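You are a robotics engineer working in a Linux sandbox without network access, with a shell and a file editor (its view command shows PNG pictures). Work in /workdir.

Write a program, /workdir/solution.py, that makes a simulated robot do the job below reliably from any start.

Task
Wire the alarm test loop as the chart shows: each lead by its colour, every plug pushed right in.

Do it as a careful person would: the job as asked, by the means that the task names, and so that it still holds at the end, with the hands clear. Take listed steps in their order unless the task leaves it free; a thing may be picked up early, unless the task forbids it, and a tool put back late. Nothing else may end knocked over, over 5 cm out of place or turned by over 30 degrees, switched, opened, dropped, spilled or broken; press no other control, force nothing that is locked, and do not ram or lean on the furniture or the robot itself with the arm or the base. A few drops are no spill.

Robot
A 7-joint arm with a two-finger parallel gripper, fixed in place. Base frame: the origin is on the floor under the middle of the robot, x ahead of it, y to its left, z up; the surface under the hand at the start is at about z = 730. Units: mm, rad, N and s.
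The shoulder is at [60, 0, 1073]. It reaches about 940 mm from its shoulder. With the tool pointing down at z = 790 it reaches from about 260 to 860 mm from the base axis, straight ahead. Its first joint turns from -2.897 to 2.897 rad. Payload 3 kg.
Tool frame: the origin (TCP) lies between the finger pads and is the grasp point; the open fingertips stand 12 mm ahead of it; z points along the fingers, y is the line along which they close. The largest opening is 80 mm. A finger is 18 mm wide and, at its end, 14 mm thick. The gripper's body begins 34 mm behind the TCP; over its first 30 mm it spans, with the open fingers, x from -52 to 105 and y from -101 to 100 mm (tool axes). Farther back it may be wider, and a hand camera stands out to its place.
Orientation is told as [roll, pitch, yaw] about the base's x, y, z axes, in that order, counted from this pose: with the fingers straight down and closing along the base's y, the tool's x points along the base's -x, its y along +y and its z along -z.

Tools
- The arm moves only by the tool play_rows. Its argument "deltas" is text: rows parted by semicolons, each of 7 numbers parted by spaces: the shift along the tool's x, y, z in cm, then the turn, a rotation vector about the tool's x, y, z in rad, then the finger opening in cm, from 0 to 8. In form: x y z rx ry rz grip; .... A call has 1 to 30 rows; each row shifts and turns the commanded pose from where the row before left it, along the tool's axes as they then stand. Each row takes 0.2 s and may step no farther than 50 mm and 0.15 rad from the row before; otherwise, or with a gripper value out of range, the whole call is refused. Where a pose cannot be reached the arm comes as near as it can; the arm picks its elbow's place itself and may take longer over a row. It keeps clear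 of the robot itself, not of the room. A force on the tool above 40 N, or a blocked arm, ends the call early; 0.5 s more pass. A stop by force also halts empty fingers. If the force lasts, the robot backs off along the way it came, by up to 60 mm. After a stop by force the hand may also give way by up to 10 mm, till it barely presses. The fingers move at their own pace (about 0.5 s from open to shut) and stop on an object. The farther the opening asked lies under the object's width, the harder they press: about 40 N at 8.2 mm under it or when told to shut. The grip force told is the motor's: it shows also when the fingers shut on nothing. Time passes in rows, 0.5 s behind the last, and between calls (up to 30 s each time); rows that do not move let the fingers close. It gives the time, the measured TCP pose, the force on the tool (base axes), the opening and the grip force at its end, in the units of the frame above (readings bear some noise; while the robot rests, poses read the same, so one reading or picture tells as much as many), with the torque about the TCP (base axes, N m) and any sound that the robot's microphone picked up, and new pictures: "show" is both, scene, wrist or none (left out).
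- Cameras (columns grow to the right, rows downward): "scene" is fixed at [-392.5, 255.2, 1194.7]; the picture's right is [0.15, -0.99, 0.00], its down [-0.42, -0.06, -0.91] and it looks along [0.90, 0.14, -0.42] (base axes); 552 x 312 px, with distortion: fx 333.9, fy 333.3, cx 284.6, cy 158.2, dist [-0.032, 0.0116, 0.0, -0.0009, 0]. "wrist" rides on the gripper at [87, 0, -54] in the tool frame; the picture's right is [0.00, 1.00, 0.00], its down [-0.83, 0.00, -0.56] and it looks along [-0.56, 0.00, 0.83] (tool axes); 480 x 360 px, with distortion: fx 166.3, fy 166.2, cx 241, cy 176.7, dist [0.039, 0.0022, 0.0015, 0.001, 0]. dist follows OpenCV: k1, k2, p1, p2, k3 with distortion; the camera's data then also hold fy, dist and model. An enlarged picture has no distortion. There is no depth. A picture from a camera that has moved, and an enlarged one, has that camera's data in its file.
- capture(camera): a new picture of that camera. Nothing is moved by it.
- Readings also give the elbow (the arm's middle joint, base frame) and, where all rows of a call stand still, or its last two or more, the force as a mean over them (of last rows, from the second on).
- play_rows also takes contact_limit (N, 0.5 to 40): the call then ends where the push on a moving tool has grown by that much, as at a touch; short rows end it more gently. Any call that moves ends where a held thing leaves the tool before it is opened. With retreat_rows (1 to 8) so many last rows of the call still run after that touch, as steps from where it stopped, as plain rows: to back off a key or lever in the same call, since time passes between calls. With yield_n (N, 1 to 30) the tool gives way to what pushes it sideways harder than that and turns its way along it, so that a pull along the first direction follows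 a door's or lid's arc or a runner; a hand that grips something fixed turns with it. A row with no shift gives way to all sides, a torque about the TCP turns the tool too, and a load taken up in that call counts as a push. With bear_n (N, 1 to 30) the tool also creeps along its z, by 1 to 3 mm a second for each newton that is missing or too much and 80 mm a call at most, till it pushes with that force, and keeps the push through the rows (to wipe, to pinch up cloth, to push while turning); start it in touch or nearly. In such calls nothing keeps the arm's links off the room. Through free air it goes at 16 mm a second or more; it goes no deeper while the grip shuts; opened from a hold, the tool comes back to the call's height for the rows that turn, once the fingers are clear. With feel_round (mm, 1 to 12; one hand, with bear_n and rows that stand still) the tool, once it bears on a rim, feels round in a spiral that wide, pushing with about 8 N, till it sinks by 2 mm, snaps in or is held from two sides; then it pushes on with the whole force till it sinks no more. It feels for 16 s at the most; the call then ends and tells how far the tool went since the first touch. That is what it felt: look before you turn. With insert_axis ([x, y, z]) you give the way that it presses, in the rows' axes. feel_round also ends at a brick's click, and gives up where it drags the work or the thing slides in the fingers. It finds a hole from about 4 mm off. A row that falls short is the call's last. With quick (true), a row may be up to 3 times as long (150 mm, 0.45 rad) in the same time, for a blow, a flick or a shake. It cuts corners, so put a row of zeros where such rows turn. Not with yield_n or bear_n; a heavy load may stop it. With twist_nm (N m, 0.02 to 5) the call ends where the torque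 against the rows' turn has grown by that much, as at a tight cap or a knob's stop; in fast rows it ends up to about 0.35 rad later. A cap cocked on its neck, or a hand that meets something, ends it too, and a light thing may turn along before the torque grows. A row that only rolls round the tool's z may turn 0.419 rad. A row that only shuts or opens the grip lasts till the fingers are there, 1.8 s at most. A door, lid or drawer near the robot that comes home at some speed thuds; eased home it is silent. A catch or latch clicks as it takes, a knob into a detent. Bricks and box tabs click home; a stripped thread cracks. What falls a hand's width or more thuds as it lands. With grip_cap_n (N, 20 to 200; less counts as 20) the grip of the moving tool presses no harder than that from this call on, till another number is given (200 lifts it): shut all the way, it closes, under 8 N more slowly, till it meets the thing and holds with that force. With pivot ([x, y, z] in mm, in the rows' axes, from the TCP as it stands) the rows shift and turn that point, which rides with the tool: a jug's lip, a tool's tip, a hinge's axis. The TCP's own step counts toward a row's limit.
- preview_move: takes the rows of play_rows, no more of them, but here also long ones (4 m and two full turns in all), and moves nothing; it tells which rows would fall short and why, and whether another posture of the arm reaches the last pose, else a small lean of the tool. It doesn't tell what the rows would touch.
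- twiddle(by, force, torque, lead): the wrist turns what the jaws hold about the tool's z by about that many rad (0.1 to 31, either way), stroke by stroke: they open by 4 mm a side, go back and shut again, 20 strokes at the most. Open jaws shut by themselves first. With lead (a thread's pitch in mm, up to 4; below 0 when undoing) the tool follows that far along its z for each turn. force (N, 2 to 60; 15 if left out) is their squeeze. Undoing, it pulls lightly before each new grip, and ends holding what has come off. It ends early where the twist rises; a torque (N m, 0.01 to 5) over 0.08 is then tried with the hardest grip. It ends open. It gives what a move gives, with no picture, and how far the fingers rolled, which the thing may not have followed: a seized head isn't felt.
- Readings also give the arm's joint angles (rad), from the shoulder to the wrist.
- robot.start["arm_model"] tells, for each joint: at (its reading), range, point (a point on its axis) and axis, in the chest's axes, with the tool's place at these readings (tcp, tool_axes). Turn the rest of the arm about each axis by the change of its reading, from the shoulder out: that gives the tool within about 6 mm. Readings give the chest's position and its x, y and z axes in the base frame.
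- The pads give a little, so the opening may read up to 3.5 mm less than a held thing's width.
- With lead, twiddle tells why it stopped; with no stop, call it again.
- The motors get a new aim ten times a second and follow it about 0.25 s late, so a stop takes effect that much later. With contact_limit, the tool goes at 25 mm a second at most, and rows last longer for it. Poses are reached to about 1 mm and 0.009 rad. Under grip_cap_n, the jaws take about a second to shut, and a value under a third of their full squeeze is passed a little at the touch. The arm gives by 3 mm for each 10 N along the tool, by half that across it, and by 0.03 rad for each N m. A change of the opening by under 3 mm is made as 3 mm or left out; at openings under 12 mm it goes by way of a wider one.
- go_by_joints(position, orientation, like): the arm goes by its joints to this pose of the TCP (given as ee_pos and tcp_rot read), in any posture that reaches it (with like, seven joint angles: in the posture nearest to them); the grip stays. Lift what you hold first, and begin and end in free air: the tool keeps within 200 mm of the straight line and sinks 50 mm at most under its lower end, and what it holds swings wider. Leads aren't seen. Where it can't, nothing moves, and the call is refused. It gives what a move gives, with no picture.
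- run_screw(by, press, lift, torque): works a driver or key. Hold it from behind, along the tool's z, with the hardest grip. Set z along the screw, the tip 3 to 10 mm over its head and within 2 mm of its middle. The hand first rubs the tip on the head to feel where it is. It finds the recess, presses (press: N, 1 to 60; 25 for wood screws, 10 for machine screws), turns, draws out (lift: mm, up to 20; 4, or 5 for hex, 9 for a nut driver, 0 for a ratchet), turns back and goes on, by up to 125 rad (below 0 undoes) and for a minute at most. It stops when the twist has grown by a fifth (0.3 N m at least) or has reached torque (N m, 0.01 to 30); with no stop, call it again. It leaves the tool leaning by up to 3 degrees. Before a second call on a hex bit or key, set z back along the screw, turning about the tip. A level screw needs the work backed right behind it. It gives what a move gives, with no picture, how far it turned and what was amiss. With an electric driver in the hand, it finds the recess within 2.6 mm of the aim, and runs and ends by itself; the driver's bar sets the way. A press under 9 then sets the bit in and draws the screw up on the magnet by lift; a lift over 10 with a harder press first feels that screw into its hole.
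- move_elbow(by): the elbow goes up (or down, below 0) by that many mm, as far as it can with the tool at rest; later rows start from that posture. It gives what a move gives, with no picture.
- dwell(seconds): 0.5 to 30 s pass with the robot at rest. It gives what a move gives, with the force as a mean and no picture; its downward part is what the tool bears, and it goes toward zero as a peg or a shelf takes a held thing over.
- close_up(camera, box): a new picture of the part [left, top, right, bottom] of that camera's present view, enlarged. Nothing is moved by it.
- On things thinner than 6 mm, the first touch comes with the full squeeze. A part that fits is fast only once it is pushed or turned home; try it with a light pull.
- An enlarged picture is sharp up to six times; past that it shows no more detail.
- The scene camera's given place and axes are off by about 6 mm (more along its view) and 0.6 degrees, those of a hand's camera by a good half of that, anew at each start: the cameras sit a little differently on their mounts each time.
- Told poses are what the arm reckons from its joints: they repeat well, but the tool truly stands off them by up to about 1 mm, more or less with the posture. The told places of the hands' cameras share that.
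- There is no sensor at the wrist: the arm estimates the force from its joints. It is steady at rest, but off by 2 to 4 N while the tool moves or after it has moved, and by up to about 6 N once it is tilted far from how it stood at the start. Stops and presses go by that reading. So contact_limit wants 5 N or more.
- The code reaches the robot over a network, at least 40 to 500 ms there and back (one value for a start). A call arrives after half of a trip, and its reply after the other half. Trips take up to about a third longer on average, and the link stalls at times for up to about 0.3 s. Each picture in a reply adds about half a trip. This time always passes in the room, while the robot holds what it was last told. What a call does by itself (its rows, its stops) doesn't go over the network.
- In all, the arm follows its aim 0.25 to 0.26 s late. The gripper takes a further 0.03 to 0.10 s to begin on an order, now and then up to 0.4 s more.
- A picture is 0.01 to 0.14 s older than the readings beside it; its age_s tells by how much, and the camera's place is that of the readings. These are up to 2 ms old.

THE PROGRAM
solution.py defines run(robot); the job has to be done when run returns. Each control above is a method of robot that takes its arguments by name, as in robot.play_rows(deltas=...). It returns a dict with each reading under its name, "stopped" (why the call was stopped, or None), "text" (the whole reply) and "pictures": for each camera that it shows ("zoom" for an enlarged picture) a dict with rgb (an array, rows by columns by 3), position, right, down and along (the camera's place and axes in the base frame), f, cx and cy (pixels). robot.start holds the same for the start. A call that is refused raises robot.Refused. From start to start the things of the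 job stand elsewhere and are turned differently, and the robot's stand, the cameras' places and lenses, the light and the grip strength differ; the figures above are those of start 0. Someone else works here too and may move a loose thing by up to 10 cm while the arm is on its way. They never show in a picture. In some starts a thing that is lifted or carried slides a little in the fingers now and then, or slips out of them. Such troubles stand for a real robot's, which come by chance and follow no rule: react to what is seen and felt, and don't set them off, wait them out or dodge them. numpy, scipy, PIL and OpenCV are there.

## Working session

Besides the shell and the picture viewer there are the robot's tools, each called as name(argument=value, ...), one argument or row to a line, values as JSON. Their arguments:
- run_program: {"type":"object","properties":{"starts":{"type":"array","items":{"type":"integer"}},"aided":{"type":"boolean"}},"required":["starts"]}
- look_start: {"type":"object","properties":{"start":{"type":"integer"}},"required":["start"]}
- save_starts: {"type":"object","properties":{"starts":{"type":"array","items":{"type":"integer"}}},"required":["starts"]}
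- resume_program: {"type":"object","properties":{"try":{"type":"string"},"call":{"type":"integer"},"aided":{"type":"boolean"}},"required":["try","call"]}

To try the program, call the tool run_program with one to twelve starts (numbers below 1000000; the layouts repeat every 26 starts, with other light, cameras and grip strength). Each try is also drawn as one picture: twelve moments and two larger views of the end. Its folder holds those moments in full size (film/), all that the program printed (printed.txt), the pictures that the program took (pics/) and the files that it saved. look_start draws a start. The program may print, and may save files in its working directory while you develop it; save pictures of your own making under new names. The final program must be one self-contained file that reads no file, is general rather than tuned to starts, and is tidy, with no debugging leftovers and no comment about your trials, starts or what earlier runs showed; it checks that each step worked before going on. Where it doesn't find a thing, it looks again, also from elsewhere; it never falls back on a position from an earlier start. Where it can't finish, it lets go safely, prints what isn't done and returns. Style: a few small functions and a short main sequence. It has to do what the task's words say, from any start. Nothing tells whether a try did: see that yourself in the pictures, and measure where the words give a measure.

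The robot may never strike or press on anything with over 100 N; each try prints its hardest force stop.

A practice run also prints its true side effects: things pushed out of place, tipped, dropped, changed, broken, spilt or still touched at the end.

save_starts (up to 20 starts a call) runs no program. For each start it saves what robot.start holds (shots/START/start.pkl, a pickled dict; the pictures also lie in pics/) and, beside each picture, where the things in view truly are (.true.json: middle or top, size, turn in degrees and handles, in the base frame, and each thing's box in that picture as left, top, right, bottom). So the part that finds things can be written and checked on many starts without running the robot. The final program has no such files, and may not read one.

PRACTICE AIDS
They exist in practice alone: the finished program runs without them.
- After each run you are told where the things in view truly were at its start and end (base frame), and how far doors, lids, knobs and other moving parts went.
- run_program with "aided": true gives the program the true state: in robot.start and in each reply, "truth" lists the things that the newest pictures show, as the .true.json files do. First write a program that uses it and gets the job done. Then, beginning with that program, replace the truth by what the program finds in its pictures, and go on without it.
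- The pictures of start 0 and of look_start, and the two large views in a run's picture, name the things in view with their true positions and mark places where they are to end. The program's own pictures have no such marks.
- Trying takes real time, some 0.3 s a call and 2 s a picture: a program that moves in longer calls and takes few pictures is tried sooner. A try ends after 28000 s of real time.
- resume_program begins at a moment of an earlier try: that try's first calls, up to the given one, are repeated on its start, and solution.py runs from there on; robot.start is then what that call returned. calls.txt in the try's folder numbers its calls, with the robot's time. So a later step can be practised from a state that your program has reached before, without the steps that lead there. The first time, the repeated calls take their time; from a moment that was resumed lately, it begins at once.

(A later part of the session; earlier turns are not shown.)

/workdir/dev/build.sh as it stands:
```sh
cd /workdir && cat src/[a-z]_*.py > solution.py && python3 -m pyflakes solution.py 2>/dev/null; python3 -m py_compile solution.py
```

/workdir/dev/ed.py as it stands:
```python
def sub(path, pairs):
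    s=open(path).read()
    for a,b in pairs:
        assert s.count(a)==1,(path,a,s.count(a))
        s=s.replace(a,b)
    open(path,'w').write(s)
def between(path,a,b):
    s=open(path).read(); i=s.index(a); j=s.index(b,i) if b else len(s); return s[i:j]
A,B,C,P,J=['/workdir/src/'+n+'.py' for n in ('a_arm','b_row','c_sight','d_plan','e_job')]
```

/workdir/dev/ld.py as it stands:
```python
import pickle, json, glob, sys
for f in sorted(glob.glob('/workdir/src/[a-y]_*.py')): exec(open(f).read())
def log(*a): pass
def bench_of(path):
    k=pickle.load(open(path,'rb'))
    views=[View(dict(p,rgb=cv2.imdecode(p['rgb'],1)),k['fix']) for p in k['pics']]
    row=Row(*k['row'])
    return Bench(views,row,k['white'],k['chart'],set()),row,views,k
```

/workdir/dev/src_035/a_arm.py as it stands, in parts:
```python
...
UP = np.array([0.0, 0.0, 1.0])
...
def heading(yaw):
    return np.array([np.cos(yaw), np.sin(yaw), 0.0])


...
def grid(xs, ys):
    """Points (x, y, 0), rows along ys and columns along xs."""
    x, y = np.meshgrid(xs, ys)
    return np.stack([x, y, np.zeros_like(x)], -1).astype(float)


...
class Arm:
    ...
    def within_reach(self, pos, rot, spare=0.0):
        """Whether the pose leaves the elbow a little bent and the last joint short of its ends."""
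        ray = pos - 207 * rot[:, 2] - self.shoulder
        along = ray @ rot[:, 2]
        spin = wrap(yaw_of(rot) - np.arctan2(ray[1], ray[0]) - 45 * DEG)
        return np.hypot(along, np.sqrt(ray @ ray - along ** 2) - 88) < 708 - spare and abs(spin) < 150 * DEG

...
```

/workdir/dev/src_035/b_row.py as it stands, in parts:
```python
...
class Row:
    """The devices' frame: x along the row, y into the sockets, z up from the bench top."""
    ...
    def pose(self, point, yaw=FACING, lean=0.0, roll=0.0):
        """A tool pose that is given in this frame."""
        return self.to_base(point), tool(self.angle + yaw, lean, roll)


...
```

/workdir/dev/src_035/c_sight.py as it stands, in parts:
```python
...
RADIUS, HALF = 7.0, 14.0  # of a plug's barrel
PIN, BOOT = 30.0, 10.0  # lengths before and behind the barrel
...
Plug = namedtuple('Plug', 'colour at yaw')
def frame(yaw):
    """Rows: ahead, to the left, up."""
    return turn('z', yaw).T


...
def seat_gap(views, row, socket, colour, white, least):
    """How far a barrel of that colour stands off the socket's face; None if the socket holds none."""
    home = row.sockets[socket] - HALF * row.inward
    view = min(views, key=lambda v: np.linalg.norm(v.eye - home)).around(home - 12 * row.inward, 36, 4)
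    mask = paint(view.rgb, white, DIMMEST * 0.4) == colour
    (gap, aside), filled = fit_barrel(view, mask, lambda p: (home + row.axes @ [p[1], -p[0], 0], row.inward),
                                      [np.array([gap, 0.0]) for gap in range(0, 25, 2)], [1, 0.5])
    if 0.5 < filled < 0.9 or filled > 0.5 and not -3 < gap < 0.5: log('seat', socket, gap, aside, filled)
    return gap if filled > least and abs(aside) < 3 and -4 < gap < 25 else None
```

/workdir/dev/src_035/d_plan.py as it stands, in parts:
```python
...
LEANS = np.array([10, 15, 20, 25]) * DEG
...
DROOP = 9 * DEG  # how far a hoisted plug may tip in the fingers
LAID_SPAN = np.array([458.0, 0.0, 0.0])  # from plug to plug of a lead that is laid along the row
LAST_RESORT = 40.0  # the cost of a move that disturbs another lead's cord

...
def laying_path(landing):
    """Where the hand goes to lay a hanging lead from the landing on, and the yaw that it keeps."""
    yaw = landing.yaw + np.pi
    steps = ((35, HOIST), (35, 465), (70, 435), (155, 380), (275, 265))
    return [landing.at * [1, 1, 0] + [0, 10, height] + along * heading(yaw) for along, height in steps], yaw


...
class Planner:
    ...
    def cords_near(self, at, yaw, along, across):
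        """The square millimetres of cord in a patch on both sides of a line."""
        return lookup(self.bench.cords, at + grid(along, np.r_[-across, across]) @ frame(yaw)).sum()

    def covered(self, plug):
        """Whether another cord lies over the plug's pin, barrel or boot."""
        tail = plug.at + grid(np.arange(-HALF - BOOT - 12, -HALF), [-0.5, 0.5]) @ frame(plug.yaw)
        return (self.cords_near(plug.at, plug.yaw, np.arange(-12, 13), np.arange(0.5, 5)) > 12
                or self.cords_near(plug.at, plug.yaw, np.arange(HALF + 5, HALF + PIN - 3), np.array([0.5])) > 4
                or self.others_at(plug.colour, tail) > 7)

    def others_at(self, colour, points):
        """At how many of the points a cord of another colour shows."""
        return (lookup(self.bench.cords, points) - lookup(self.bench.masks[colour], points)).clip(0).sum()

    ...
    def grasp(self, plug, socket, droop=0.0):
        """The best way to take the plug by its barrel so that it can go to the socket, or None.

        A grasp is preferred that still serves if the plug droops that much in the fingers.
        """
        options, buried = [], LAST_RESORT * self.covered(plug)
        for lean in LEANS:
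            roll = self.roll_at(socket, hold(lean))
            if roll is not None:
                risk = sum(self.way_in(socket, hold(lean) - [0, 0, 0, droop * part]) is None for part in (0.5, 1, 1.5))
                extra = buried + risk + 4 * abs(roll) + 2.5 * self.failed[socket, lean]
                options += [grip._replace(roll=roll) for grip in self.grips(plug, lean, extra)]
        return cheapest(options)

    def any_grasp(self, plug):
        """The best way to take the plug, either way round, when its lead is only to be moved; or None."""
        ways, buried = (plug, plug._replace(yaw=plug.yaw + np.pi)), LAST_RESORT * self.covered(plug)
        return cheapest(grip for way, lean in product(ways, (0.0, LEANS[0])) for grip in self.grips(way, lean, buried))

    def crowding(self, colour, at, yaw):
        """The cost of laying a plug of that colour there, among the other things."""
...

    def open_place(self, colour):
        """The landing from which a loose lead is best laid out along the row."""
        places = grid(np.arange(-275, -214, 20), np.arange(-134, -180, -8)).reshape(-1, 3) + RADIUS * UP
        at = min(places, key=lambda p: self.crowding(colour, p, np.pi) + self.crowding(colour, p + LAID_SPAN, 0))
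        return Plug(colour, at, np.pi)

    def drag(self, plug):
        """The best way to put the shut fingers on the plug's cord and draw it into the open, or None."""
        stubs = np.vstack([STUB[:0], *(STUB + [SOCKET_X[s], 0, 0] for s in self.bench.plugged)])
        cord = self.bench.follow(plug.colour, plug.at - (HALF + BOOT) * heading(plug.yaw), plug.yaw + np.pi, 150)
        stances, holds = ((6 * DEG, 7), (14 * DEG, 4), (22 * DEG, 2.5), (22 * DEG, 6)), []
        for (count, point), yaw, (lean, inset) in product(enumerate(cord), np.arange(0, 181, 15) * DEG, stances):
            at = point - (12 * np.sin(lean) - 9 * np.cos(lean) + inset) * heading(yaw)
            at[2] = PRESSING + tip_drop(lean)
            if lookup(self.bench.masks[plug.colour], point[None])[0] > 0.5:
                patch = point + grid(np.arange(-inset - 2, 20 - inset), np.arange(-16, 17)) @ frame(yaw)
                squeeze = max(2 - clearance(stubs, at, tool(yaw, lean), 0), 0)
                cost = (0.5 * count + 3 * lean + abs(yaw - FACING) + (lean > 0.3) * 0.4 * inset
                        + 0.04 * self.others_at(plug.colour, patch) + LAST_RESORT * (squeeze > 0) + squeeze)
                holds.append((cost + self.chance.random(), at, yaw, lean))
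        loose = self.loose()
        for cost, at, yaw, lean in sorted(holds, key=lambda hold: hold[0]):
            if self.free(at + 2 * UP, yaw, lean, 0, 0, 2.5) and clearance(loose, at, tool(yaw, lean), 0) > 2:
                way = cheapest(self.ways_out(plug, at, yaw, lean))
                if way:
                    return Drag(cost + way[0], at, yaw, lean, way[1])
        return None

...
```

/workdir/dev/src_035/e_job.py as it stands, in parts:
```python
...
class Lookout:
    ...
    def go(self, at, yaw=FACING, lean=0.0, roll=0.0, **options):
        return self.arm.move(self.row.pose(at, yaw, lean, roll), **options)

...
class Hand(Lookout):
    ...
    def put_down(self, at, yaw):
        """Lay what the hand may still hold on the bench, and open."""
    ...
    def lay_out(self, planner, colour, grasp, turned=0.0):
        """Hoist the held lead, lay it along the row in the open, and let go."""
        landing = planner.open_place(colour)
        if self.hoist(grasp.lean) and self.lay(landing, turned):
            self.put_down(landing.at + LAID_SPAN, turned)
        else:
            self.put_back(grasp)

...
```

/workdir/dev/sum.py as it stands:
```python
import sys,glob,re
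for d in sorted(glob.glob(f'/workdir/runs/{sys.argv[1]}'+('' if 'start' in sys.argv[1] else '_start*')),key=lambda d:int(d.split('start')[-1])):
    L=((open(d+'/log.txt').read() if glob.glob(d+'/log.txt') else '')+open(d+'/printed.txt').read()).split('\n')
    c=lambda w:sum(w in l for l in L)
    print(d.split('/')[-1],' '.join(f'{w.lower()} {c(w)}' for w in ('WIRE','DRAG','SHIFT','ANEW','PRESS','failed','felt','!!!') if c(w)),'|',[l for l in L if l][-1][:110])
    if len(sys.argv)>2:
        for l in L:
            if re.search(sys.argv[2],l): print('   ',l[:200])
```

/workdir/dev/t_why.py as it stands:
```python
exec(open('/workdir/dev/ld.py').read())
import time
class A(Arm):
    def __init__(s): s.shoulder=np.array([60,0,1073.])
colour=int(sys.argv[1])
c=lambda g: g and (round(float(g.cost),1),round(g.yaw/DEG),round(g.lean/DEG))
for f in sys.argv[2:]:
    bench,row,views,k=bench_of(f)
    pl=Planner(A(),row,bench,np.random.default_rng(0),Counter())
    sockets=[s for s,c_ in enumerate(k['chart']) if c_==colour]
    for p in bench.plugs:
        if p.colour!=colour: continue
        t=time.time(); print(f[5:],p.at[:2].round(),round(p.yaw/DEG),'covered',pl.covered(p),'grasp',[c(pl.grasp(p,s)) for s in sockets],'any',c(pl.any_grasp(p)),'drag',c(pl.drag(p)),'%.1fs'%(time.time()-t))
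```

```bash
cd /workdir && cat > /tmp/e3.py <<'EOF'
exec(open('/workdir/dev/ed.py').read())
sub(C,[("abs(aside) < 3 and -4 < gap < 25","abs(aside) < 3 and -7 < gap < 25")])
sub(P,[
("LAID_SPAN = np.array([458.0, 0.0, 0.0])  # from plug to plug of a lead that is laid along the row\n",
 "LAID_SPAN = 458.0  # from plug to plug of a lead that is laid out straight\n"),
(between(P,"    def covered(","    def others_at("),
'''    def burial(self, plug, behind=LAST_RESORT):
        """The cost of lifting the plug if another cord lies over it, or just behind it."""
        if (self.cords_near(plug.at, plug.yaw, np.arange(-12, 13), np.arange(0.5, 5)) > 12
                or self.cords_near(plug.at, plug.yaw, np.arange(HALF + 5, HALF + PIN - 3), np.array([0.5])) > 4):
            return LAST_RESORT
        tail = plug.at + grid(np.arange(-HALF - BOOT - 12, -HALF), [-0.5, 0.5]) @ frame(plug.yaw)
        return behind * (self.others_at(plug.colour, tail) > 7)

'''),
("options, buried = [], LAST_RESORT * self.covered(plug)","options, buried = [], self.burial(plug)"),
("plug._replace(yaw=plug.yaw + np.pi)), LAST_RESORT * self.covered(plug)","plug._replace(yaw=plug.yaw + np.pi)), self.burial(plug, 4)"),
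(between(P,"    def open_place(","    def drag("),
'''    def open_place(self, colour, turned):
        """Where a loose lead is best laid along the row: the far plug's landing, and the held plug's place.

        The hand is to face right, so a lead whose plug it holds turned round is laid from the right.
        """
        xs, yaw = ((140, 160, 180), 0.0) if turned else ((-275, -255, -235, -215), np.pi)
        places = grid(xs, np.arange(-134, -180, -8)).reshape(-1, 3) + RADIUS * UP
        span = LAID_SPAN * heading(yaw + np.pi)
        at = min(places, key=lambda p: self.crowding(colour, p, yaw) + self.crowding(colour, p + span, yaw + np.pi))
        return Plug(colour, at, yaw), at + span

'''),
])
sub(J,[
('''        landing = planner.open_place(colour)
''','''        landing, end = planner.open_place(colour, turned)
'''),
("self.put_down(landing.at + LAID_SPAN, turned)","self.put_down(end, 0.0)"),
('''        """Hoist the held lead, lay it along the row in the open, and let go."""''','''        """Hoist the held lead, lay it along the row in the open, and let go."""'''),
])
EOF
python3 /tmp/e3.py && sh dev/build.sh; sed -i 's/pl.covered(p)/pl.burial(p,4)/' dev/t_why.py; python3 dev/t_why.py 1 runs/035_start2012/s{06,07,09,11,13,16,19}.pkl; python3 - <<'EOF'
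exec(open('/workdir/dev/ld.py').read())
class A(Arm):
    def __init__(s): s.shoulder=np.array([60,0,1073.])
a=A()
for o in ((460,520),(410,570),(360,520),(460,570)):
    row=Row(*o,730,0)
    for x,y in ((180,-134),(140,-174)):
        path,yaw=laying_path(Plug(0,np.array([x,y,7.]),0.0))
        print(o,x,y,all(a.within_reach(*row.pose(p,yaw+np.pi,LEANS[0]),12) for p in path+[np.array([x-458,y,21.])]))
EOF
```

```text
035_start2012/s06.pkl [-195.  -92.] 178 covered 0 grasp [(11.5, 142, 10), (14.0, 142, 20)] any (11.5, 142, 10) drag (7.1, 90, 6) 0.5s
035_start2012/s06.pkl [257. -87.] 0 covered 4 grasp [(51.0, 36, 20), (52.3, 36, 20)] any None drag (3.5, 90, 6) 0.5s
035_start2012/s07.pkl [-222.  -89.] 173 covered 40.0 grasp [(53.5, 137, 10), (56.0, 137, 20)] any (53.5, 137, 10) drag (4.4, 90, 6) 0.5s
035_start2012/s07.pkl [ 228. -116.] -2 covered 4 grasp [(43.4, -2, 10), (45.9, -2, 20)] any (5.8, 178, 0) drag (3.6, 90, 14) 0.5s
035_start2012/s09.pkl [-224. -103.] 157 covered 40.0 grasp [(44.9, 157, 10), (47.4, 157, 20)] any (44.9, 157, 10) drag (5.6, 90, 14) 0.5s
035_start2012/s09.pkl [ 196. -136.] -26 covered 4 grasp [(43.3, -26, 10), (45.8, -26, 20)] any (6.0, 154, 0) drag (3.6, 90, 6) 0.5s
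035_start2012/s11.pkl [-224. -102.] 161 covered 40.0 grasp [(44.2, 161, 10), (46.7, 161, 20)] any (44.2, 161, 10) drag (4.1, 75, 14) 0.5s
035_start2012/s11.pkl [ 198. -140.] -32 covered 4 grasp [(43.0, -44, 10), (45.1, -44, 20)] any (5.4, 148, 0) drag (3.6, 90, 6) 0.5s
035_start2012/s13.pkl [ 200. -142.] -31 covered 4 grasp [(42.6, -31, 10), (45.1, -31, 20)] any (5.2, 149, 0) drag (4.1, 90, 14) 0.6s
035_start2012/s13.pkl [-180. -135.] -130 covered 40.0 grasp [(44.3, -130, 10), (52.0, -154, 20)] any (42.8, 50, 0) drag (6.5, 90, 6) 0.5s
035_start2012/s16.pkl [ 155. -146.] -72 covered 4 grasp [(43.0, -60, 10), (46.8, -48, 20)] any (4.5, 108, 0) drag (3.3, 90, 6) 0.5s
035_start2012/s16.pkl [-119. -153.] -100 covered 4 grasp [(47.5, -112, 10), (52.7, -124, 20)] any (7.1, 80, 0) drag (2.9, 105, 6) 0.5s
035_start2012/s19.pkl [ -75. -144.] -64 covered 4 grasp [(49.4, -40, 10), (51.9, -40, 20)] any (5.9, 116, 0) drag (5.9, 90, 6) 0.5s
035_start2012/s19.pkl [ 118. -153.] -94 covered 4 grasp [(46.7, -58, 10), (48.8, -58, 20)] any (4.5, 86, 0) drag (4.2, 90, 14) 0.5s
(460, 520) 180 -134 True
(460, 520) 140 -174 True
(410, 570) 180 -134 True
(410, 570) 140 -174 True
(360, 520) 180 -134 True
(360, 520) 140 -174 True
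(460, 570) 180 -134 True
(460, 570) 140 -174 True
```

run_program(
  starts=[2025,2012,2014,2003,2009,2011,2013,2026,2027,1003],
)

```text
start 2025: the program ran to its end; ended at 1155 s after 561 calls; force stops 0; side effects: none; picture: runs/037_start2025/film.png
truly, at the start (base frame, mm): red lead middle [303.0, 509.0, 733.0]; red plug middle [68.0, 508.0, 737.0], turned 91.0 degrees; red plug middle [533.0, 469.0, 737.0], turned 69.0 degrees; yellow lead middle [465.0, 337.0, 733.0]; yellow plug middle [229.0, 333.0, 737.0], turned 91.0 degrees; yellow plug middle [700.0, 344.0, 737.0], turned 91.0 degrees; green lead middle [413.0, 423.0, 733.0]; green plug middle [177.0, 429.0, 737.0], turned 89.0 degrees; green plug middle [649.0, 418.0, 737.0], turned 89.0 degrees; blue lead middle [336.0, 367.0, 733.0]; blue plug middle [100.0, 366.0, 737.0], turned 90.0 degrees; blue plug middle [572.0, 368.0, 737.0], turned 90.0 degrees; orange lead middle [430.0, 531.0, 733.0]; orange plug middle [194.0, 540.0, 737.0], turned 88.0 degrees; orange plug middle [665.0, 523.0, 737.0], turned 88.0 degrees; yellow dust cap middle [-15.0, 420.0, 744.0], turned 0.0 degrees
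truly, at the end (base frame, mm): red lead middle [277.0, 471.0, 749.0]; red plug middle [115.0, 566.0, 761.0], turned 0.0 degrees; red plug middle [439.0, 566.0, 761.0], turned -180.0 degrees; yellow lead middle [218.0, 439.0, 741.0]; yellow plug middle [248.0, 566.0, 761.0], turned 0.0 degrees; yellow plug middle [173.0, 566.0, 761.0], turned 180.0 degrees; green lead middle [409.0, 448.0, 743.0]; green plug middle [514.0, 566.0, 761.0], turned -178.0 degrees; green plug middle [306.0, 566.0, 761.0], turned -177.0 degrees; blue lead middle [621.0, 440.0, 741.0]; blue plug middle [647.0, 566.0, 761.0], turned 0.0 degrees; blue plug middle [572.0, 566.0, 761.0], turned -180.0 degrees; orange lead middle [543.0, 479.0, 743.0]; orange plug middle [705.0, 566.0, 761.0], turned -180.0 degrees; orange plug middle [381.0, 566.0, 761.0], turned -1.0 degrees

start 2012: the program ran to its end; ended at 1086 s after 557 calls; force stops 0; side effects: none; picture: runs/037_start2012/film.png
truly, at the start (base frame, mm): red lead middle [388.0, 432.0, 734.0]; red plug middle [155.0, 448.0, 737.0], turned 93.0 degrees; red plug middle [620.0, 397.0, 737.0], turned 85.0 degrees; yellow lead middle [542.0, 292.0, 733.0]; yellow plug middle [306.0, 283.0, 737.0], turned 92.0 degrees; yellow plug middle [777.0, 303.0, 737.0], turned 92.0 degrees; green lead middle [540.0, 375.0, 733.0]; green plug middle [304.0, 372.0, 737.0], turned 91.0 degrees; green plug middle [776.0, 379.0, 737.0], turned 91.0 degrees; blue lead middle [352.0, 308.0, 733.0]; blue plug middle [117.0, 284.0, 737.0], turned 96.0 degrees; blue plug middle [587.0, 332.0, 737.0], turned 96.0 degrees; orange lead middle [486.0, 427.0, 733.0]; orange plug middle [250.0, 428.0, 737.0], turned 87.0 degrees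; orange plug middle [722.0, 430.0, 737.0], turned 90.0 degrees
truly, at the end (base frame, mm): red lead middle [326.0, 425.0, 740.0]; red plug middle [489.0, 516.0, 761.0], turned 0.0 degrees; red plug middle [165.0, 516.0, 761.0], turned -180.0 degrees; yellow lead middle [269.0, 390.0, 741.0]; yellow plug middle [298.0, 516.0, 761.0], turned 0.0 degrees; yellow plug middle [223.0, 516.0, 761.0], turned -180.0 degrees; green lead middle [462.0, 396.0, 742.0]; green plug middle [356.0, 516.0, 761.0], turned 0.0 degrees; green plug middle [564.0, 516.0, 761.0], turned -180.0 degrees; blue lead middle [623.0, 437.0, 740.0]; blue plug middle [697.0, 516.0, 761.0], turned 0.0 degrees; blue plug middle [622.0, 516.0, 761.0], turned -180.0 degrees; orange lead middle [594.0, 425.0, 743.0]; orange plug middle [755.0, 516.0, 761.0], turned 0.0 degrees; orange plug middle [431.0, 516.0, 761.0], turned -180.0 degrees

start 2014: the program ran to its end; ended at 1188 s after 579 calls; force stops 0; side effects: none; picture: runs/037_start2014/film.png
truly, at the start (base frame, mm): red lead middle [354.0, 399.0, 734.0]; red plug middle [119.0, 379.0, 737.0], turned 94.0 degrees; red plug middle [590.0, 410.0, 737.0], turned 93.0 degrees; yellow lead middle [518.0, 348.0, 735.0]; yellow plug middle [318.0, 464.0, 737.0], turned 61.0 degrees; yellow plug middle [731.0, 335.0, 737.0], turned 116.0 degrees; green lead middle [546.0, 489.0, 733.0]; green plug middle [311.0, 485.0, 737.0], turned 88.0 degrees; green plug middle [782.0, 500.0, 737.0], turned 92.0 degrees; blue lead middle [360.0, 305.0, 733.0]; blue plug middle [125.0, 288.0, 737.0], turned 94.0 degrees; blue plug middle [593.0, 339.0, 737.0], turned 103.0 degrees; orange lead middle [459.0, 421.0, 733.0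]; orange plug middle [228.0, 374.0, 737.0], turned 99.0 degrees; orange plug middle [690.0, 472.0, 737.0], turned 102.0 degrees; yellow dust cap middle [35.0, 370.0, 744.0], turned 0.0 degrees
truly, at the end (base frame, mm): red lead middle [328.0, 422.0, 746.0]; red plug middle [165.0, 516.0, 761.0], turned 0.0 degrees; red plug middle [489.0, 516.0, 761.0], turned -180.0 degrees; yellow lead middle [280.0, 389.0, 744.0]; yellow plug middle [298.0, 516.0, 761.0], turned 173.0 degrees; yellow plug middle [223.0, 516.0, 761.0], turned 180.0 degrees; green lead middle [457.0, 399.0, 743.0]; green plug middle [564.0, 516.0, 761.0], turned -178.0 degrees; green plug middle [356.0, 516.0, 761.0], turned -179.0 degrees; blue lead middle [668.0, 390.0, 740.0]; blue plug middle [697.0, 516.0, 761.0], turned 0.0 degrees; blue plug middle [622.0, 516.0, 761.0], turned -180.0 degrees; orange lead middle [593.0, 420.0, 750.0]; orange plug middle [755.0, 516.0, 761.0], turned 4.0 degrees; orange plug middle [431.0, 516.0, 761.0], turned 2.0 degrees

start 2003: the program ran to its end; ended at 1181 s after 576 calls; force stops 0; side effects: none; picture: runs/037_start2003/film.png
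truly, at the start (base frame, mm): red lead middle [457.0, 486.0, 733.0]; red plug middle [221.0, 488.0, 737.0], turned 92.0 degrees; red plug middle [693.0, 482.0, 737.0], turned 91.0 degrees; yellow lead middle [516.0, 305.0, 733.0]; yellow plug middle [280.0, 295.0, 737.0], turned 93.0 degrees; yellow plug middle [751.0, 318.0, 737.0], turned 93.0 degrees; green lead middle [378.0, 467.0, 733.0]; green plug middle [143.0, 478.0, 737.0], turned 88.0 degrees; green plug middle [614.0, 464.0, 737.0], turned 88.0 degrees; blue lead middle [395.0, 390.0, 733.0]; blue plug middle [159.0, 395.0, 737.0], turned 89.0 degrees; blue plug middle [631.0, 387.0, 737.0], turned 89.0 degrees; orange lead middle [517.0, 418.0, 733.0]; orange plug middle [281.0, 430.0, 737.0], turned 87.0 degrees; orange plug middle [753.0, 409.0, 737.0], turned 87.0 degrees
truly, at the end (base frame, mm): red lead middle [326.0, 428.0, 743.0]; red plug middle [489.0, 516.0, 761.0], turned -2.0 degrees; red plug middle [165.0, 516.0, 761.0], turned 0.0 degrees; yellow lead middle [265.0, 388.0, 744.0]; yellow plug middle [298.0, 516.0, 761.0], turned 0.0 degrees; yellow plug middle [223.0, 516.0, 761.0], turned -180.0 degrees; green lead middle [479.0, 403.0, 744.0]; green plug middle [564.0, 516.0, 761.0], turned 0.0 degrees; green plug middle [356.0, 516.0, 761.0], turned -180.0 degrees; blue lead middle [651.0, 390.0, 742.0]; blue plug middle [697.0, 516.0, 761.0], turned 0.0 degrees; blue plug middle [622.0, 516.0, 761.0], turned 180.0 degrees; orange lead middle [594.0, 425.0, 743.0]; orange plug middle [431.0, 516.0, 761.0], turned 0.0 degrees; orange plug middle [755.0, 516.0, 761.0], turned -180.0 degrees

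start 2009: the program ran to its end; ended at 979 s after 520 calls; force stops 0; side effects: none; picture: runs/037_start2009/film.png
truly, at the start (base frame, mm): red lead middle [269.0, 472.0, 733.0]; red plug middle [33.0, 470.0, 737.0], turned 91.0 degrees; red plug middle [505.0, 474.0, 737.0], turned 90.0 degrees; yellow lead middle [441.0, 307.0, 733.0]; yellow plug middle [205.0, 310.0, 737.0], turned 90.0 degrees; yellow plug middle [677.0, 306.0, 737.0], turned 90.0 degrees; green lead middle [319.0, 386.0, 733.0]; green plug middle [83.0, 392.0, 737.0], turned 89.0 degrees; green plug middle [555.0, 382.0, 737.0], turned 89.0 degrees; blue lead middle [309.0, 336.0, 733.0]; blue plug middle [73.0, 336.0, 737.0], turned 90.0 degrees; blue plug middle [545.0, 337.0, 737.0], turned 90.0 degrees; orange lead middle [382.0, 494.0, 733.0]; orange plug middle [147.0, 496.0, 737.0], turned 93.0 degrees; orange plug middle [618.0, 498.0, 737.0], turned 93.0 degrees; yellow dust cap middle [-65.0, 370.0, 744.0], turned 0.0 degrees
truly, at the end (base frame, mm): red lead middle [226.0, 425.0, 742.0]; red plug middle [65.0, 516.0, 761.0], turned 0.0 degrees; red plug middle [389.0, 516.0, 761.0], turned 180.0 degrees; yellow lead middle [155.0, 389.0, 742.0]; yellow plug middle [198.0, 516.0, 761.0], turned 0.0 degrees; yellow plug middle [123.0, 516.0, 761.0], turned 180.0 degrees; green lead middle [360.0, 397.0, 741.0]; green plug middle [256.0, 516.0, 761.0], turned 0.0 degrees; green plug middle [464.0, 516.0, 761.0], turned 180.0 degrees; blue lead middle [516.0, 409.0, 742.0]; blue plug middle [597.0, 516.0, 761.0], turned 0.0 degrees; blue plug middle [522.0, 516.0, 761.0], turned 180.0 degrees; orange lead middle [490.0, 421.0, 747.0]; orange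 plug middle [655.0, 516.0, 761.0], turned 0.0 degrees; orange plug middle [331.0, 516.0, 761.0], turned 179.0 degrees

start 2011: the program ran to its end; ended at 1050 s after 518 calls; force stops 0; side effects: none; picture: runs/037_start2011/film.png
truly, at the start (base frame, mm): red lead middle [387.0, 448.0, 733.0]; red plug middle [152.0, 432.0, 737.0], turned 94.0 degrees; red plug middle [623.0, 461.0, 737.0], turned 94.0 degrees; yellow lead middle [428.0, 273.0, 733.0]; yellow plug middle [192.0, 275.0, 737.0], turned 90.0 degrees; yellow plug middle [664.0, 274.0, 737.0], turned 90.0 degrees; green lead middle [548.0, 374.0, 733.0]; green plug middle [312.0, 382.0, 737.0], turned 88.0 degrees; green plug middle [784.0, 367.0, 737.0], turned 88.0 degrees; blue lead middle [446.0, 395.0, 733.0]; blue plug middle [210.0, 386.0, 737.0], turned 92.0 degrees; blue plug middle [682.0, 406.0, 737.0], turned 92.0 degrees; orange lead middle [506.0, 481.0, 733.0]; orange plug middle [270.0, 474.0, 737.0], turned 92.0 degrees; orange plug middle [742.0, 489.0, 737.0], turned 92.0 degrees; yellow dust cap middle [35.0, 370.0, 744.0], turned 0.0 degrees
truly, at the end (base frame, mm): red lead middle [325.0, 426.0, 741.0]; red plug middle [165.0, 516.0, 761.0], turned 0.0 degrees; red plug middle [489.0, 516.0, 761.0], turned -180.0 degrees; yellow lead middle [279.0, 390.0, 743.0]; yellow plug middle [298.0, 516.0, 761.0], turned 1.0 degrees; yellow plug middle [223.0, 516.0, 761.0], turned -180.0 degrees; green lead middle [460.0, 395.0, 745.0]; green plug middle [356.0, 516.0, 761.0], turned 0.0 degrees; green plug middle [564.0, 516.0, 761.0], turned -180.0 degrees; blue lead middle [670.0, 389.0, 742.0]; blue plug middle [622.0, 516.0, 761.0], turned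 0.0 degrees; blue plug middle [697.0, 516.0, 761.0], turned -180.0 degrees; orange lead middle [595.0, 426.0, 742.0]; orange plug middle [755.0, 516.0, 761.0], turned 0.0 degrees; orange plug middle [431.0, 516.0, 761.0], turned -180.0 degrees

start 2013: the program ran to its end; ended at 965 s after 487 calls; force stops 0; side effects: none; picture: runs/037_start2013/film.png
truly, at the start (base frame, mm): red lead middle [370.0, 415.0, 734.0]; red plug middle [137.0, 395.0, 737.0], turned 91.0 degrees; red plug middle [587.0, 492.0, 737.0], turned 125.0 degrees; yellow lead middle [519.0, 295.0, 733.0]; yellow plug middle [755.0, 285.0, 737.0], turned 87.0 degrees; green lead middle [519.0, 352.0, 733.0]; green plug middle [284.0, 372.0, 737.0], turned 85.0 degrees; green plug middle [755.0, 334.0, 737.0], turned 85.0 degrees; blue lead middle [402.0, 321.0, 733.0]; blue plug middle [638.0, 331.0, 737.0], turned 92.0 degrees; orange lead middle [509.0, 416.0, 733.0]; orange plug middle [274.0, 430.0, 737.0], turned 86.0 degrees; orange plug middle [745.0, 398.0, 737.0], turned 87.0 degrees
truly, at the end (base frame, mm): red lead middle [325.0, 424.0, 742.0]; red plug middle [165.0, 516.0, 761.0], turned 0.0 degrees; red plug middle [489.0, 516.0, 761.0], turned -179.0 degrees; yellow lead middle [289.0, 396.0, 742.0]; yellow plug middle [298.0, 516.0, 761.0], turned 1.0 degrees; yellow plug middle [223.0, 516.0, 761.0], turned -180.0 degrees; green lead middle [455.0, 396.0, 746.0]; green plug middle [356.0, 516.0, 761.0], turned -180.0 degrees; green plug middle [564.0, 516.0, 761.0], turned 0.0 degrees; blue lead middle [670.0, 390.0, 741.0]; blue plug middle [697.0, 516.0, 761.0], turned 1.0 degrees; blue plug middle [622.0, 516.0, 761.0], turned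 -180.0 degrees; orange lead middle [596.0, 426.0, 742.0]; orange plug middle [431.0, 516.0, 761.0], turned 1.0 degrees; orange plug middle [755.0, 516.0, 761.0], turned -180.0 degrees

start 2026: the program ran to its end; ended at 1076 s after 522 calls; force stops 0; side effects: none; picture: runs/037_start2026/film.png
truly, at the start (base frame, mm): red lead middle [337.0, 461.0, 733.0]; red plug middle [102.0, 439.0, 737.0], turned 95.0 degrees; red plug middle [572.0, 481.0, 737.0], turned 95.0 degrees; yellow lead middle [508.0, 278.0, 733.0]; yellow plug middle [272.0, 275.0, 737.0], turned 91.0 degrees; yellow plug middle [744.0, 283.0, 737.0], turned 91.0 degrees; green lead middle [426.0, 373.0, 733.0]; green plug middle [190.0, 376.0, 737.0], turned 90.0 degrees; green plug middle [662.0, 373.0, 737.0], turned 90.0 degrees; blue lead middle [414.0, 322.0, 733.0]; blue plug middle [178.0, 332.0, 737.0], turned 88.0 degrees; blue plug middle [650.0, 313.0, 737.0], turned 88.0 degrees; orange lead middle [552.0, 452.0, 733.0]; orange plug middle [316.0, 449.0, 737.0], turned 91.0 degrees; orange plug middle [788.0, 457.0, 737.0], turned 91.0 degrees; yellow dust cap middle [35.0, 370.0, 744.0], turned 0.0 degrees
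truly, at the end (base frame, mm): red lead middle [327.0, 425.0, 741.0]; red plug middle [165.0, 516.0, 761.0], turned 0.0 degrees; red plug middle [489.0, 516.0, 761.0], turned -180.0 degrees; yellow lead middle [271.0, 389.0, 742.0]; yellow plug middle [298.0, 516.0, 761.0], turned 0.0 degrees; yellow plug middle [223.0, 516.0, 761.0], turned 180.0 degrees; green lead middle [460.0, 396.0, 743.0]; green plug middle [356.0, 516.0, 761.0], turned 0.0 degrees; green plug middle [564.0, 516.0, 761.0], turned -180.0 degrees; blue lead middle [671.0, 390.0, 742.0]; blue plug middle [697.0, 516.0, 761.0], turned 0.0 degrees; blue plug middle [622.0, 516.0, 761.0], turned -180.0 degrees; orange lead middle [597.0, 424.0, 742.0]; orange plug middle [431.0, 516.0, 761.0], turned 0.0 degrees; orange plug middle [755.0, 516.0, 761.0], turned -179.0 degrees

start 2027: the program ran to its end; ended at 1754 s after 686 calls; force stops 0; side effects: none; picture: runs/037_start2027/film.png
truly, at the start (base frame, mm): red lead middle [407.0, 415.0, 733.0]; red plug middle [171.0, 416.0, 737.0], turned 90.0 degrees; red plug middle [643.0, 412.0, 737.0], turned 90.0 degrees; yellow lead middle [518.0, 289.0, 733.0]; yellow plug middle [282.0, 292.0, 737.0], turned 89.0 degrees; yellow plug middle [754.0, 287.0, 737.0], turned 89.0 degrees; green lead middle [552.0, 352.0, 733.0]; green plug middle [316.0, 360.0, 737.0], turned 88.0 degrees; green plug middle [788.0, 345.0, 737.0], turned 88.0 degrees; blue lead middle [423.0, 311.0, 733.0]; blue plug middle [187.0, 313.0, 737.0], turned 90.0 degrees; blue plug middle [659.0, 311.0, 737.0], turned 90.0 degrees; orange lead middle [399.0, 479.0, 733.0]; orange plug middle [164.0, 495.0, 737.0], turned 86.0 degrees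; orange plug middle [635.0, 465.0, 737.0], turned 86.0 degrees; yellow dust cap middle [35.0, 370.0, 744.0], turned 0.0 degrees
truly, at the end (base frame, mm): red lead middle [330.0, 424.0, 741.0]; red plug middle [489.0, 516.0, 761.0], turned 0.0 degrees; red plug middle [165.0, 516.0, 761.0], turned 180.0 degrees; yellow lead middle [298.0, 394.0, 751.0]; yellow plug middle [298.0, 516.0, 761.0], turned 0.0 degrees; yellow plug middle [223.0, 516.0, 761.0], turned 180.0 degrees; green lead middle [465.0, 397.0, 742.0]; green plug middle [356.0, 516.0, 761.0], turned 0.0 degrees; green plug middle [564.0, 516.0, 761.0], turned -180.0 degrees; blue lead middle [628.0, 398.0, 741.0]; blue plug middle [622.0, 516.0, 761.0], turned 0.0 degrees; blue plug middle [697.0, 516.0, 761.0], turned -180.0 degrees; orange lead middle [594.0, 424.0, 749.0]; orange plug middle [755.0, 516.0, 761.0], turned 0.0 degrees; orange plug middle [431.0, 516.0, 761.0], turned -180.0 degrees

start 1003: the program ran to its end; ended at 1066 s after 555 calls; force stops 0; side effects: none; picture: runs/037_start1003/film.png
truly, at the start (base frame, mm): red lead middle [519.0, 493.0, 733.0]; red plug middle [283.0, 500.0, 737.0], turned 88.0 degrees; red plug middle [755.0, 486.0, 737.0], turned 88.0 degrees; yellow lead middle [450.0, 291.0, 733.0]; yellow plug middle [214.0, 298.0, 737.0], turned 89.0 degrees; yellow plug middle [686.0, 286.0, 737.0], turned 89.0 degrees; green lead middle [524.0, 342.0, 733.0]; green plug middle [288.0, 352.0, 737.0], turned 88.0 degrees; green plug middle [759.0, 333.0, 737.0], turned 88.0 degrees; blue lead middle [389.0, 434.0, 733.0]; blue plug middle [156.0, 429.0, 737.0], turned 82.0 degrees; blue plug middle [620.0, 472.0, 737.0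], turned 92.0 degrees; orange lead middle [522.0, 389.0, 734.0]; orange plug middle [312.0, 474.0, 737.0], turned 59.0 degrees; orange plug middle [741.0, 418.0, 737.0], turned 113.0 degrees
truly, at the end (base frame, mm): red lead middle [329.0, 428.0, 741.0]; red plug middle [489.0, 516.0, 761.0], turned 0.0 degrees; red plug middle [165.0, 516.0, 761.0], turned -180.0 degrees; yellow lead middle [288.0, 396.0, 743.0]; yellow plug middle [298.0, 516.0, 761.0], turned 1.0 degrees; yellow plug middle [223.0, 516.0, 761.0], turned 180.0 degrees; green lead middle [460.0, 396.0, 746.0]; green plug middle [356.0, 516.0, 761.0], turned -180.0 degrees; green plug middle [564.0, 516.0, 761.0], turned 0.0 degrees; blue lead middle [640.0, 392.0, 745.0]; blue plug middle [697.0, 516.0, 761.0], turned -179.0 degrees; blue plug middle [622.0, 516.0, 761.0], turned 0.0 degrees; orange lead middle [595.0, 422.0, 742.0]; orange plug middle [431.0, 516.0, 761.0], turned 0.0 degrees; orange plug middle [755.0, 516.0, 761.0], turned -180.0 degrees
```

```bash
cd /workdir; ls; ls runs | tail -20; cat dev/final.sh; cat dev/build.sh; python3 dev/sum.py 037 'failed|no snap|way (None|False)|ANEW|PRESS|hooked|!!!.*F at|thud|out of|SHIFT' | head -120
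```

```text
__pycache__
dev
pics
runs
shots
solution.py
src
start0
036_start2016
036_start2017
036_start2018
036_start2019
036_start2020
036_start2021
036_start2022
036_start2023
036_start2024
036_start2025
037_start1003
037_start2003
037_start2009
037_start2011
037_start2012
037_start2013
037_start2014
037_start2025
037_start2026
037_start2027
cd /workdir && cat src/[a-e]_*.py | grep -vE '(^\s*|: )(log|draw|dump)\(|# debug' > solution.py && python3 -m py_compile solution.py
cd /workdir && cat src/[a-z]_*.py > solution.py && python3 -m pyflakes solution.py 2>/dev/null; python3 -m py_compile solution.py
037_start1003 wire 10 drag 3 shift 1 felt 1 !!! 3 | 1066 gaps [-0.4 -1.4 -1.1 -0.5 -1.1 -0.8 -0.6 -1.7 -2.0 -1.5]
    98 #2 SHIFT red [197.2 -135.4] -81.63 c2.6 z17 [98.4 0.0 0.0] 21
037_start2003 wire 10 drag 4 shift 1 felt 1 !!! 2 | 1180 gaps [-0.2 -1.1 -1.2 -0.1 -0.6 -0.3 0.2 -1.2 -1.2 -0.6]
    758 #12 SHIFT green [-334.3 -45.0] -167.80 c1.4 z15 [12.2 10.0 0.0] 26
037_start2009 wire 10 drag 1 shift 1 felt 2 !!! 4 | 978 gaps [-0.5 -1.1 -1.1 -1.4 -2.6 -2.2 -0.8 -2.0 -2.3 -1.5]
    67 #1 SHIFT orange [-174.7 -101.8] -159.39 c2.7 z18 [20.6 10.0 0.0] 26
037_start2011 wire 10 drag 1 shift 1 felt 1 !!! 2 | 1050 gaps [-0.5 -1.1 -1.2 0.3 -0.6 0.1 0.3 -1.2 -1.7 -0.8]
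    68 #1 SHIFT orange [-182.8 -104.7] -163.90 c2.7 z18 [16.1 10.0 0.0] 26
037_start2012 wire 10 drag 3 shift 1 felt 2 !!! 4 | 1086 gaps [0.2 -0.7 -0.8 -0.3 -1.2 -0.3 0.3 -1.2 -1.2 -0.7]
    685 #11 SHIFT orange [257.0 -125.0] 0.00 c4.5 z14 [0.0 0.0 0.0] 26
037_start2013 wire 10 felt 2 !!! 5 | 965 gaps [-0.3 -1.1 -1.2 -0.3 -1.2 -0.9 0.6 -0.9 -1.2 -0.4]
037_start2014 wire 10 drag 3 shift 1 press 1 felt 1 !!! 2 | 1187 gaps [-0.3 -1.0 -0.9 -0.6 -1.2 -0.8 -0.5 -1.7 -1.7 -1.2]
    179 no snap
    192 #3 PRESS_IN c0.0 z40 [90.0 15.0 0.0] 24 6 2.77
    759 #12 SHIFT orange [-171.4 -201.4] -164.11 c5.8 z17 [15.9 0.0 0.0] 26
037_start2025 wire 10 drag 2 shift 1 press 1 !!! 2 | 1154 gaps [-0.7 -1.3 -1.1 -0.7 -1.4 -0.8 -0.2 -1.3 -1.6 -0.8]
    110 #2 SHIFT orange [-169.6 -94.7] -156.87 c4.9 z18 [35.1 10.0 0.0] 32
    694 no snap
    707 #10 PRESS_IN c0.0 z40 [90.0 15.0 0.0] 24 0 1.47
037_start2026 wire 10 drag 1 shift 1 felt 1 !!! 2 | 1076 gaps [-0.2 -0.8 -0.8 0.0 -0.5 -0.2 -0.3 -1.1 -1.4 -0.6]
    209 #3 SHIFT orange [-139.3 -104.7] -168.51 c2.7 z18 [11.5 10.0 0.0] 26
037_start2027 wire 13 drag 3 shift 3 failed 3 !!! 3 | 1754 gaps [-0.6 -1.2 -1.2 -0.5 -1.1 -0.6 0.3 -1.1 -1.2 -0.6]
    135 way None
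    135 failed None
    882 #12 SHIFT orange [-169.6 -113.1] 170.89 c7.4 z17 [350.9 0.0 0.0] 26
    1025 way False
    1025 failed None
    1091 #14 SHIFT orange [-230.8 -146.5] -166.23 c0.5 z14 [-166.2 0.0 0.0] 26
    1237 way False
    1237 failed None
    1303 #16 SHIFT orange [250.8 -155.3] 17.92 c0.5 z14 [17.9 0.0 0.0] 26
```

```bash
cd /workdir; cat runs/037_start2027/printed.txt | cut -c1-200 | head -220
```

```text
(no output)
```

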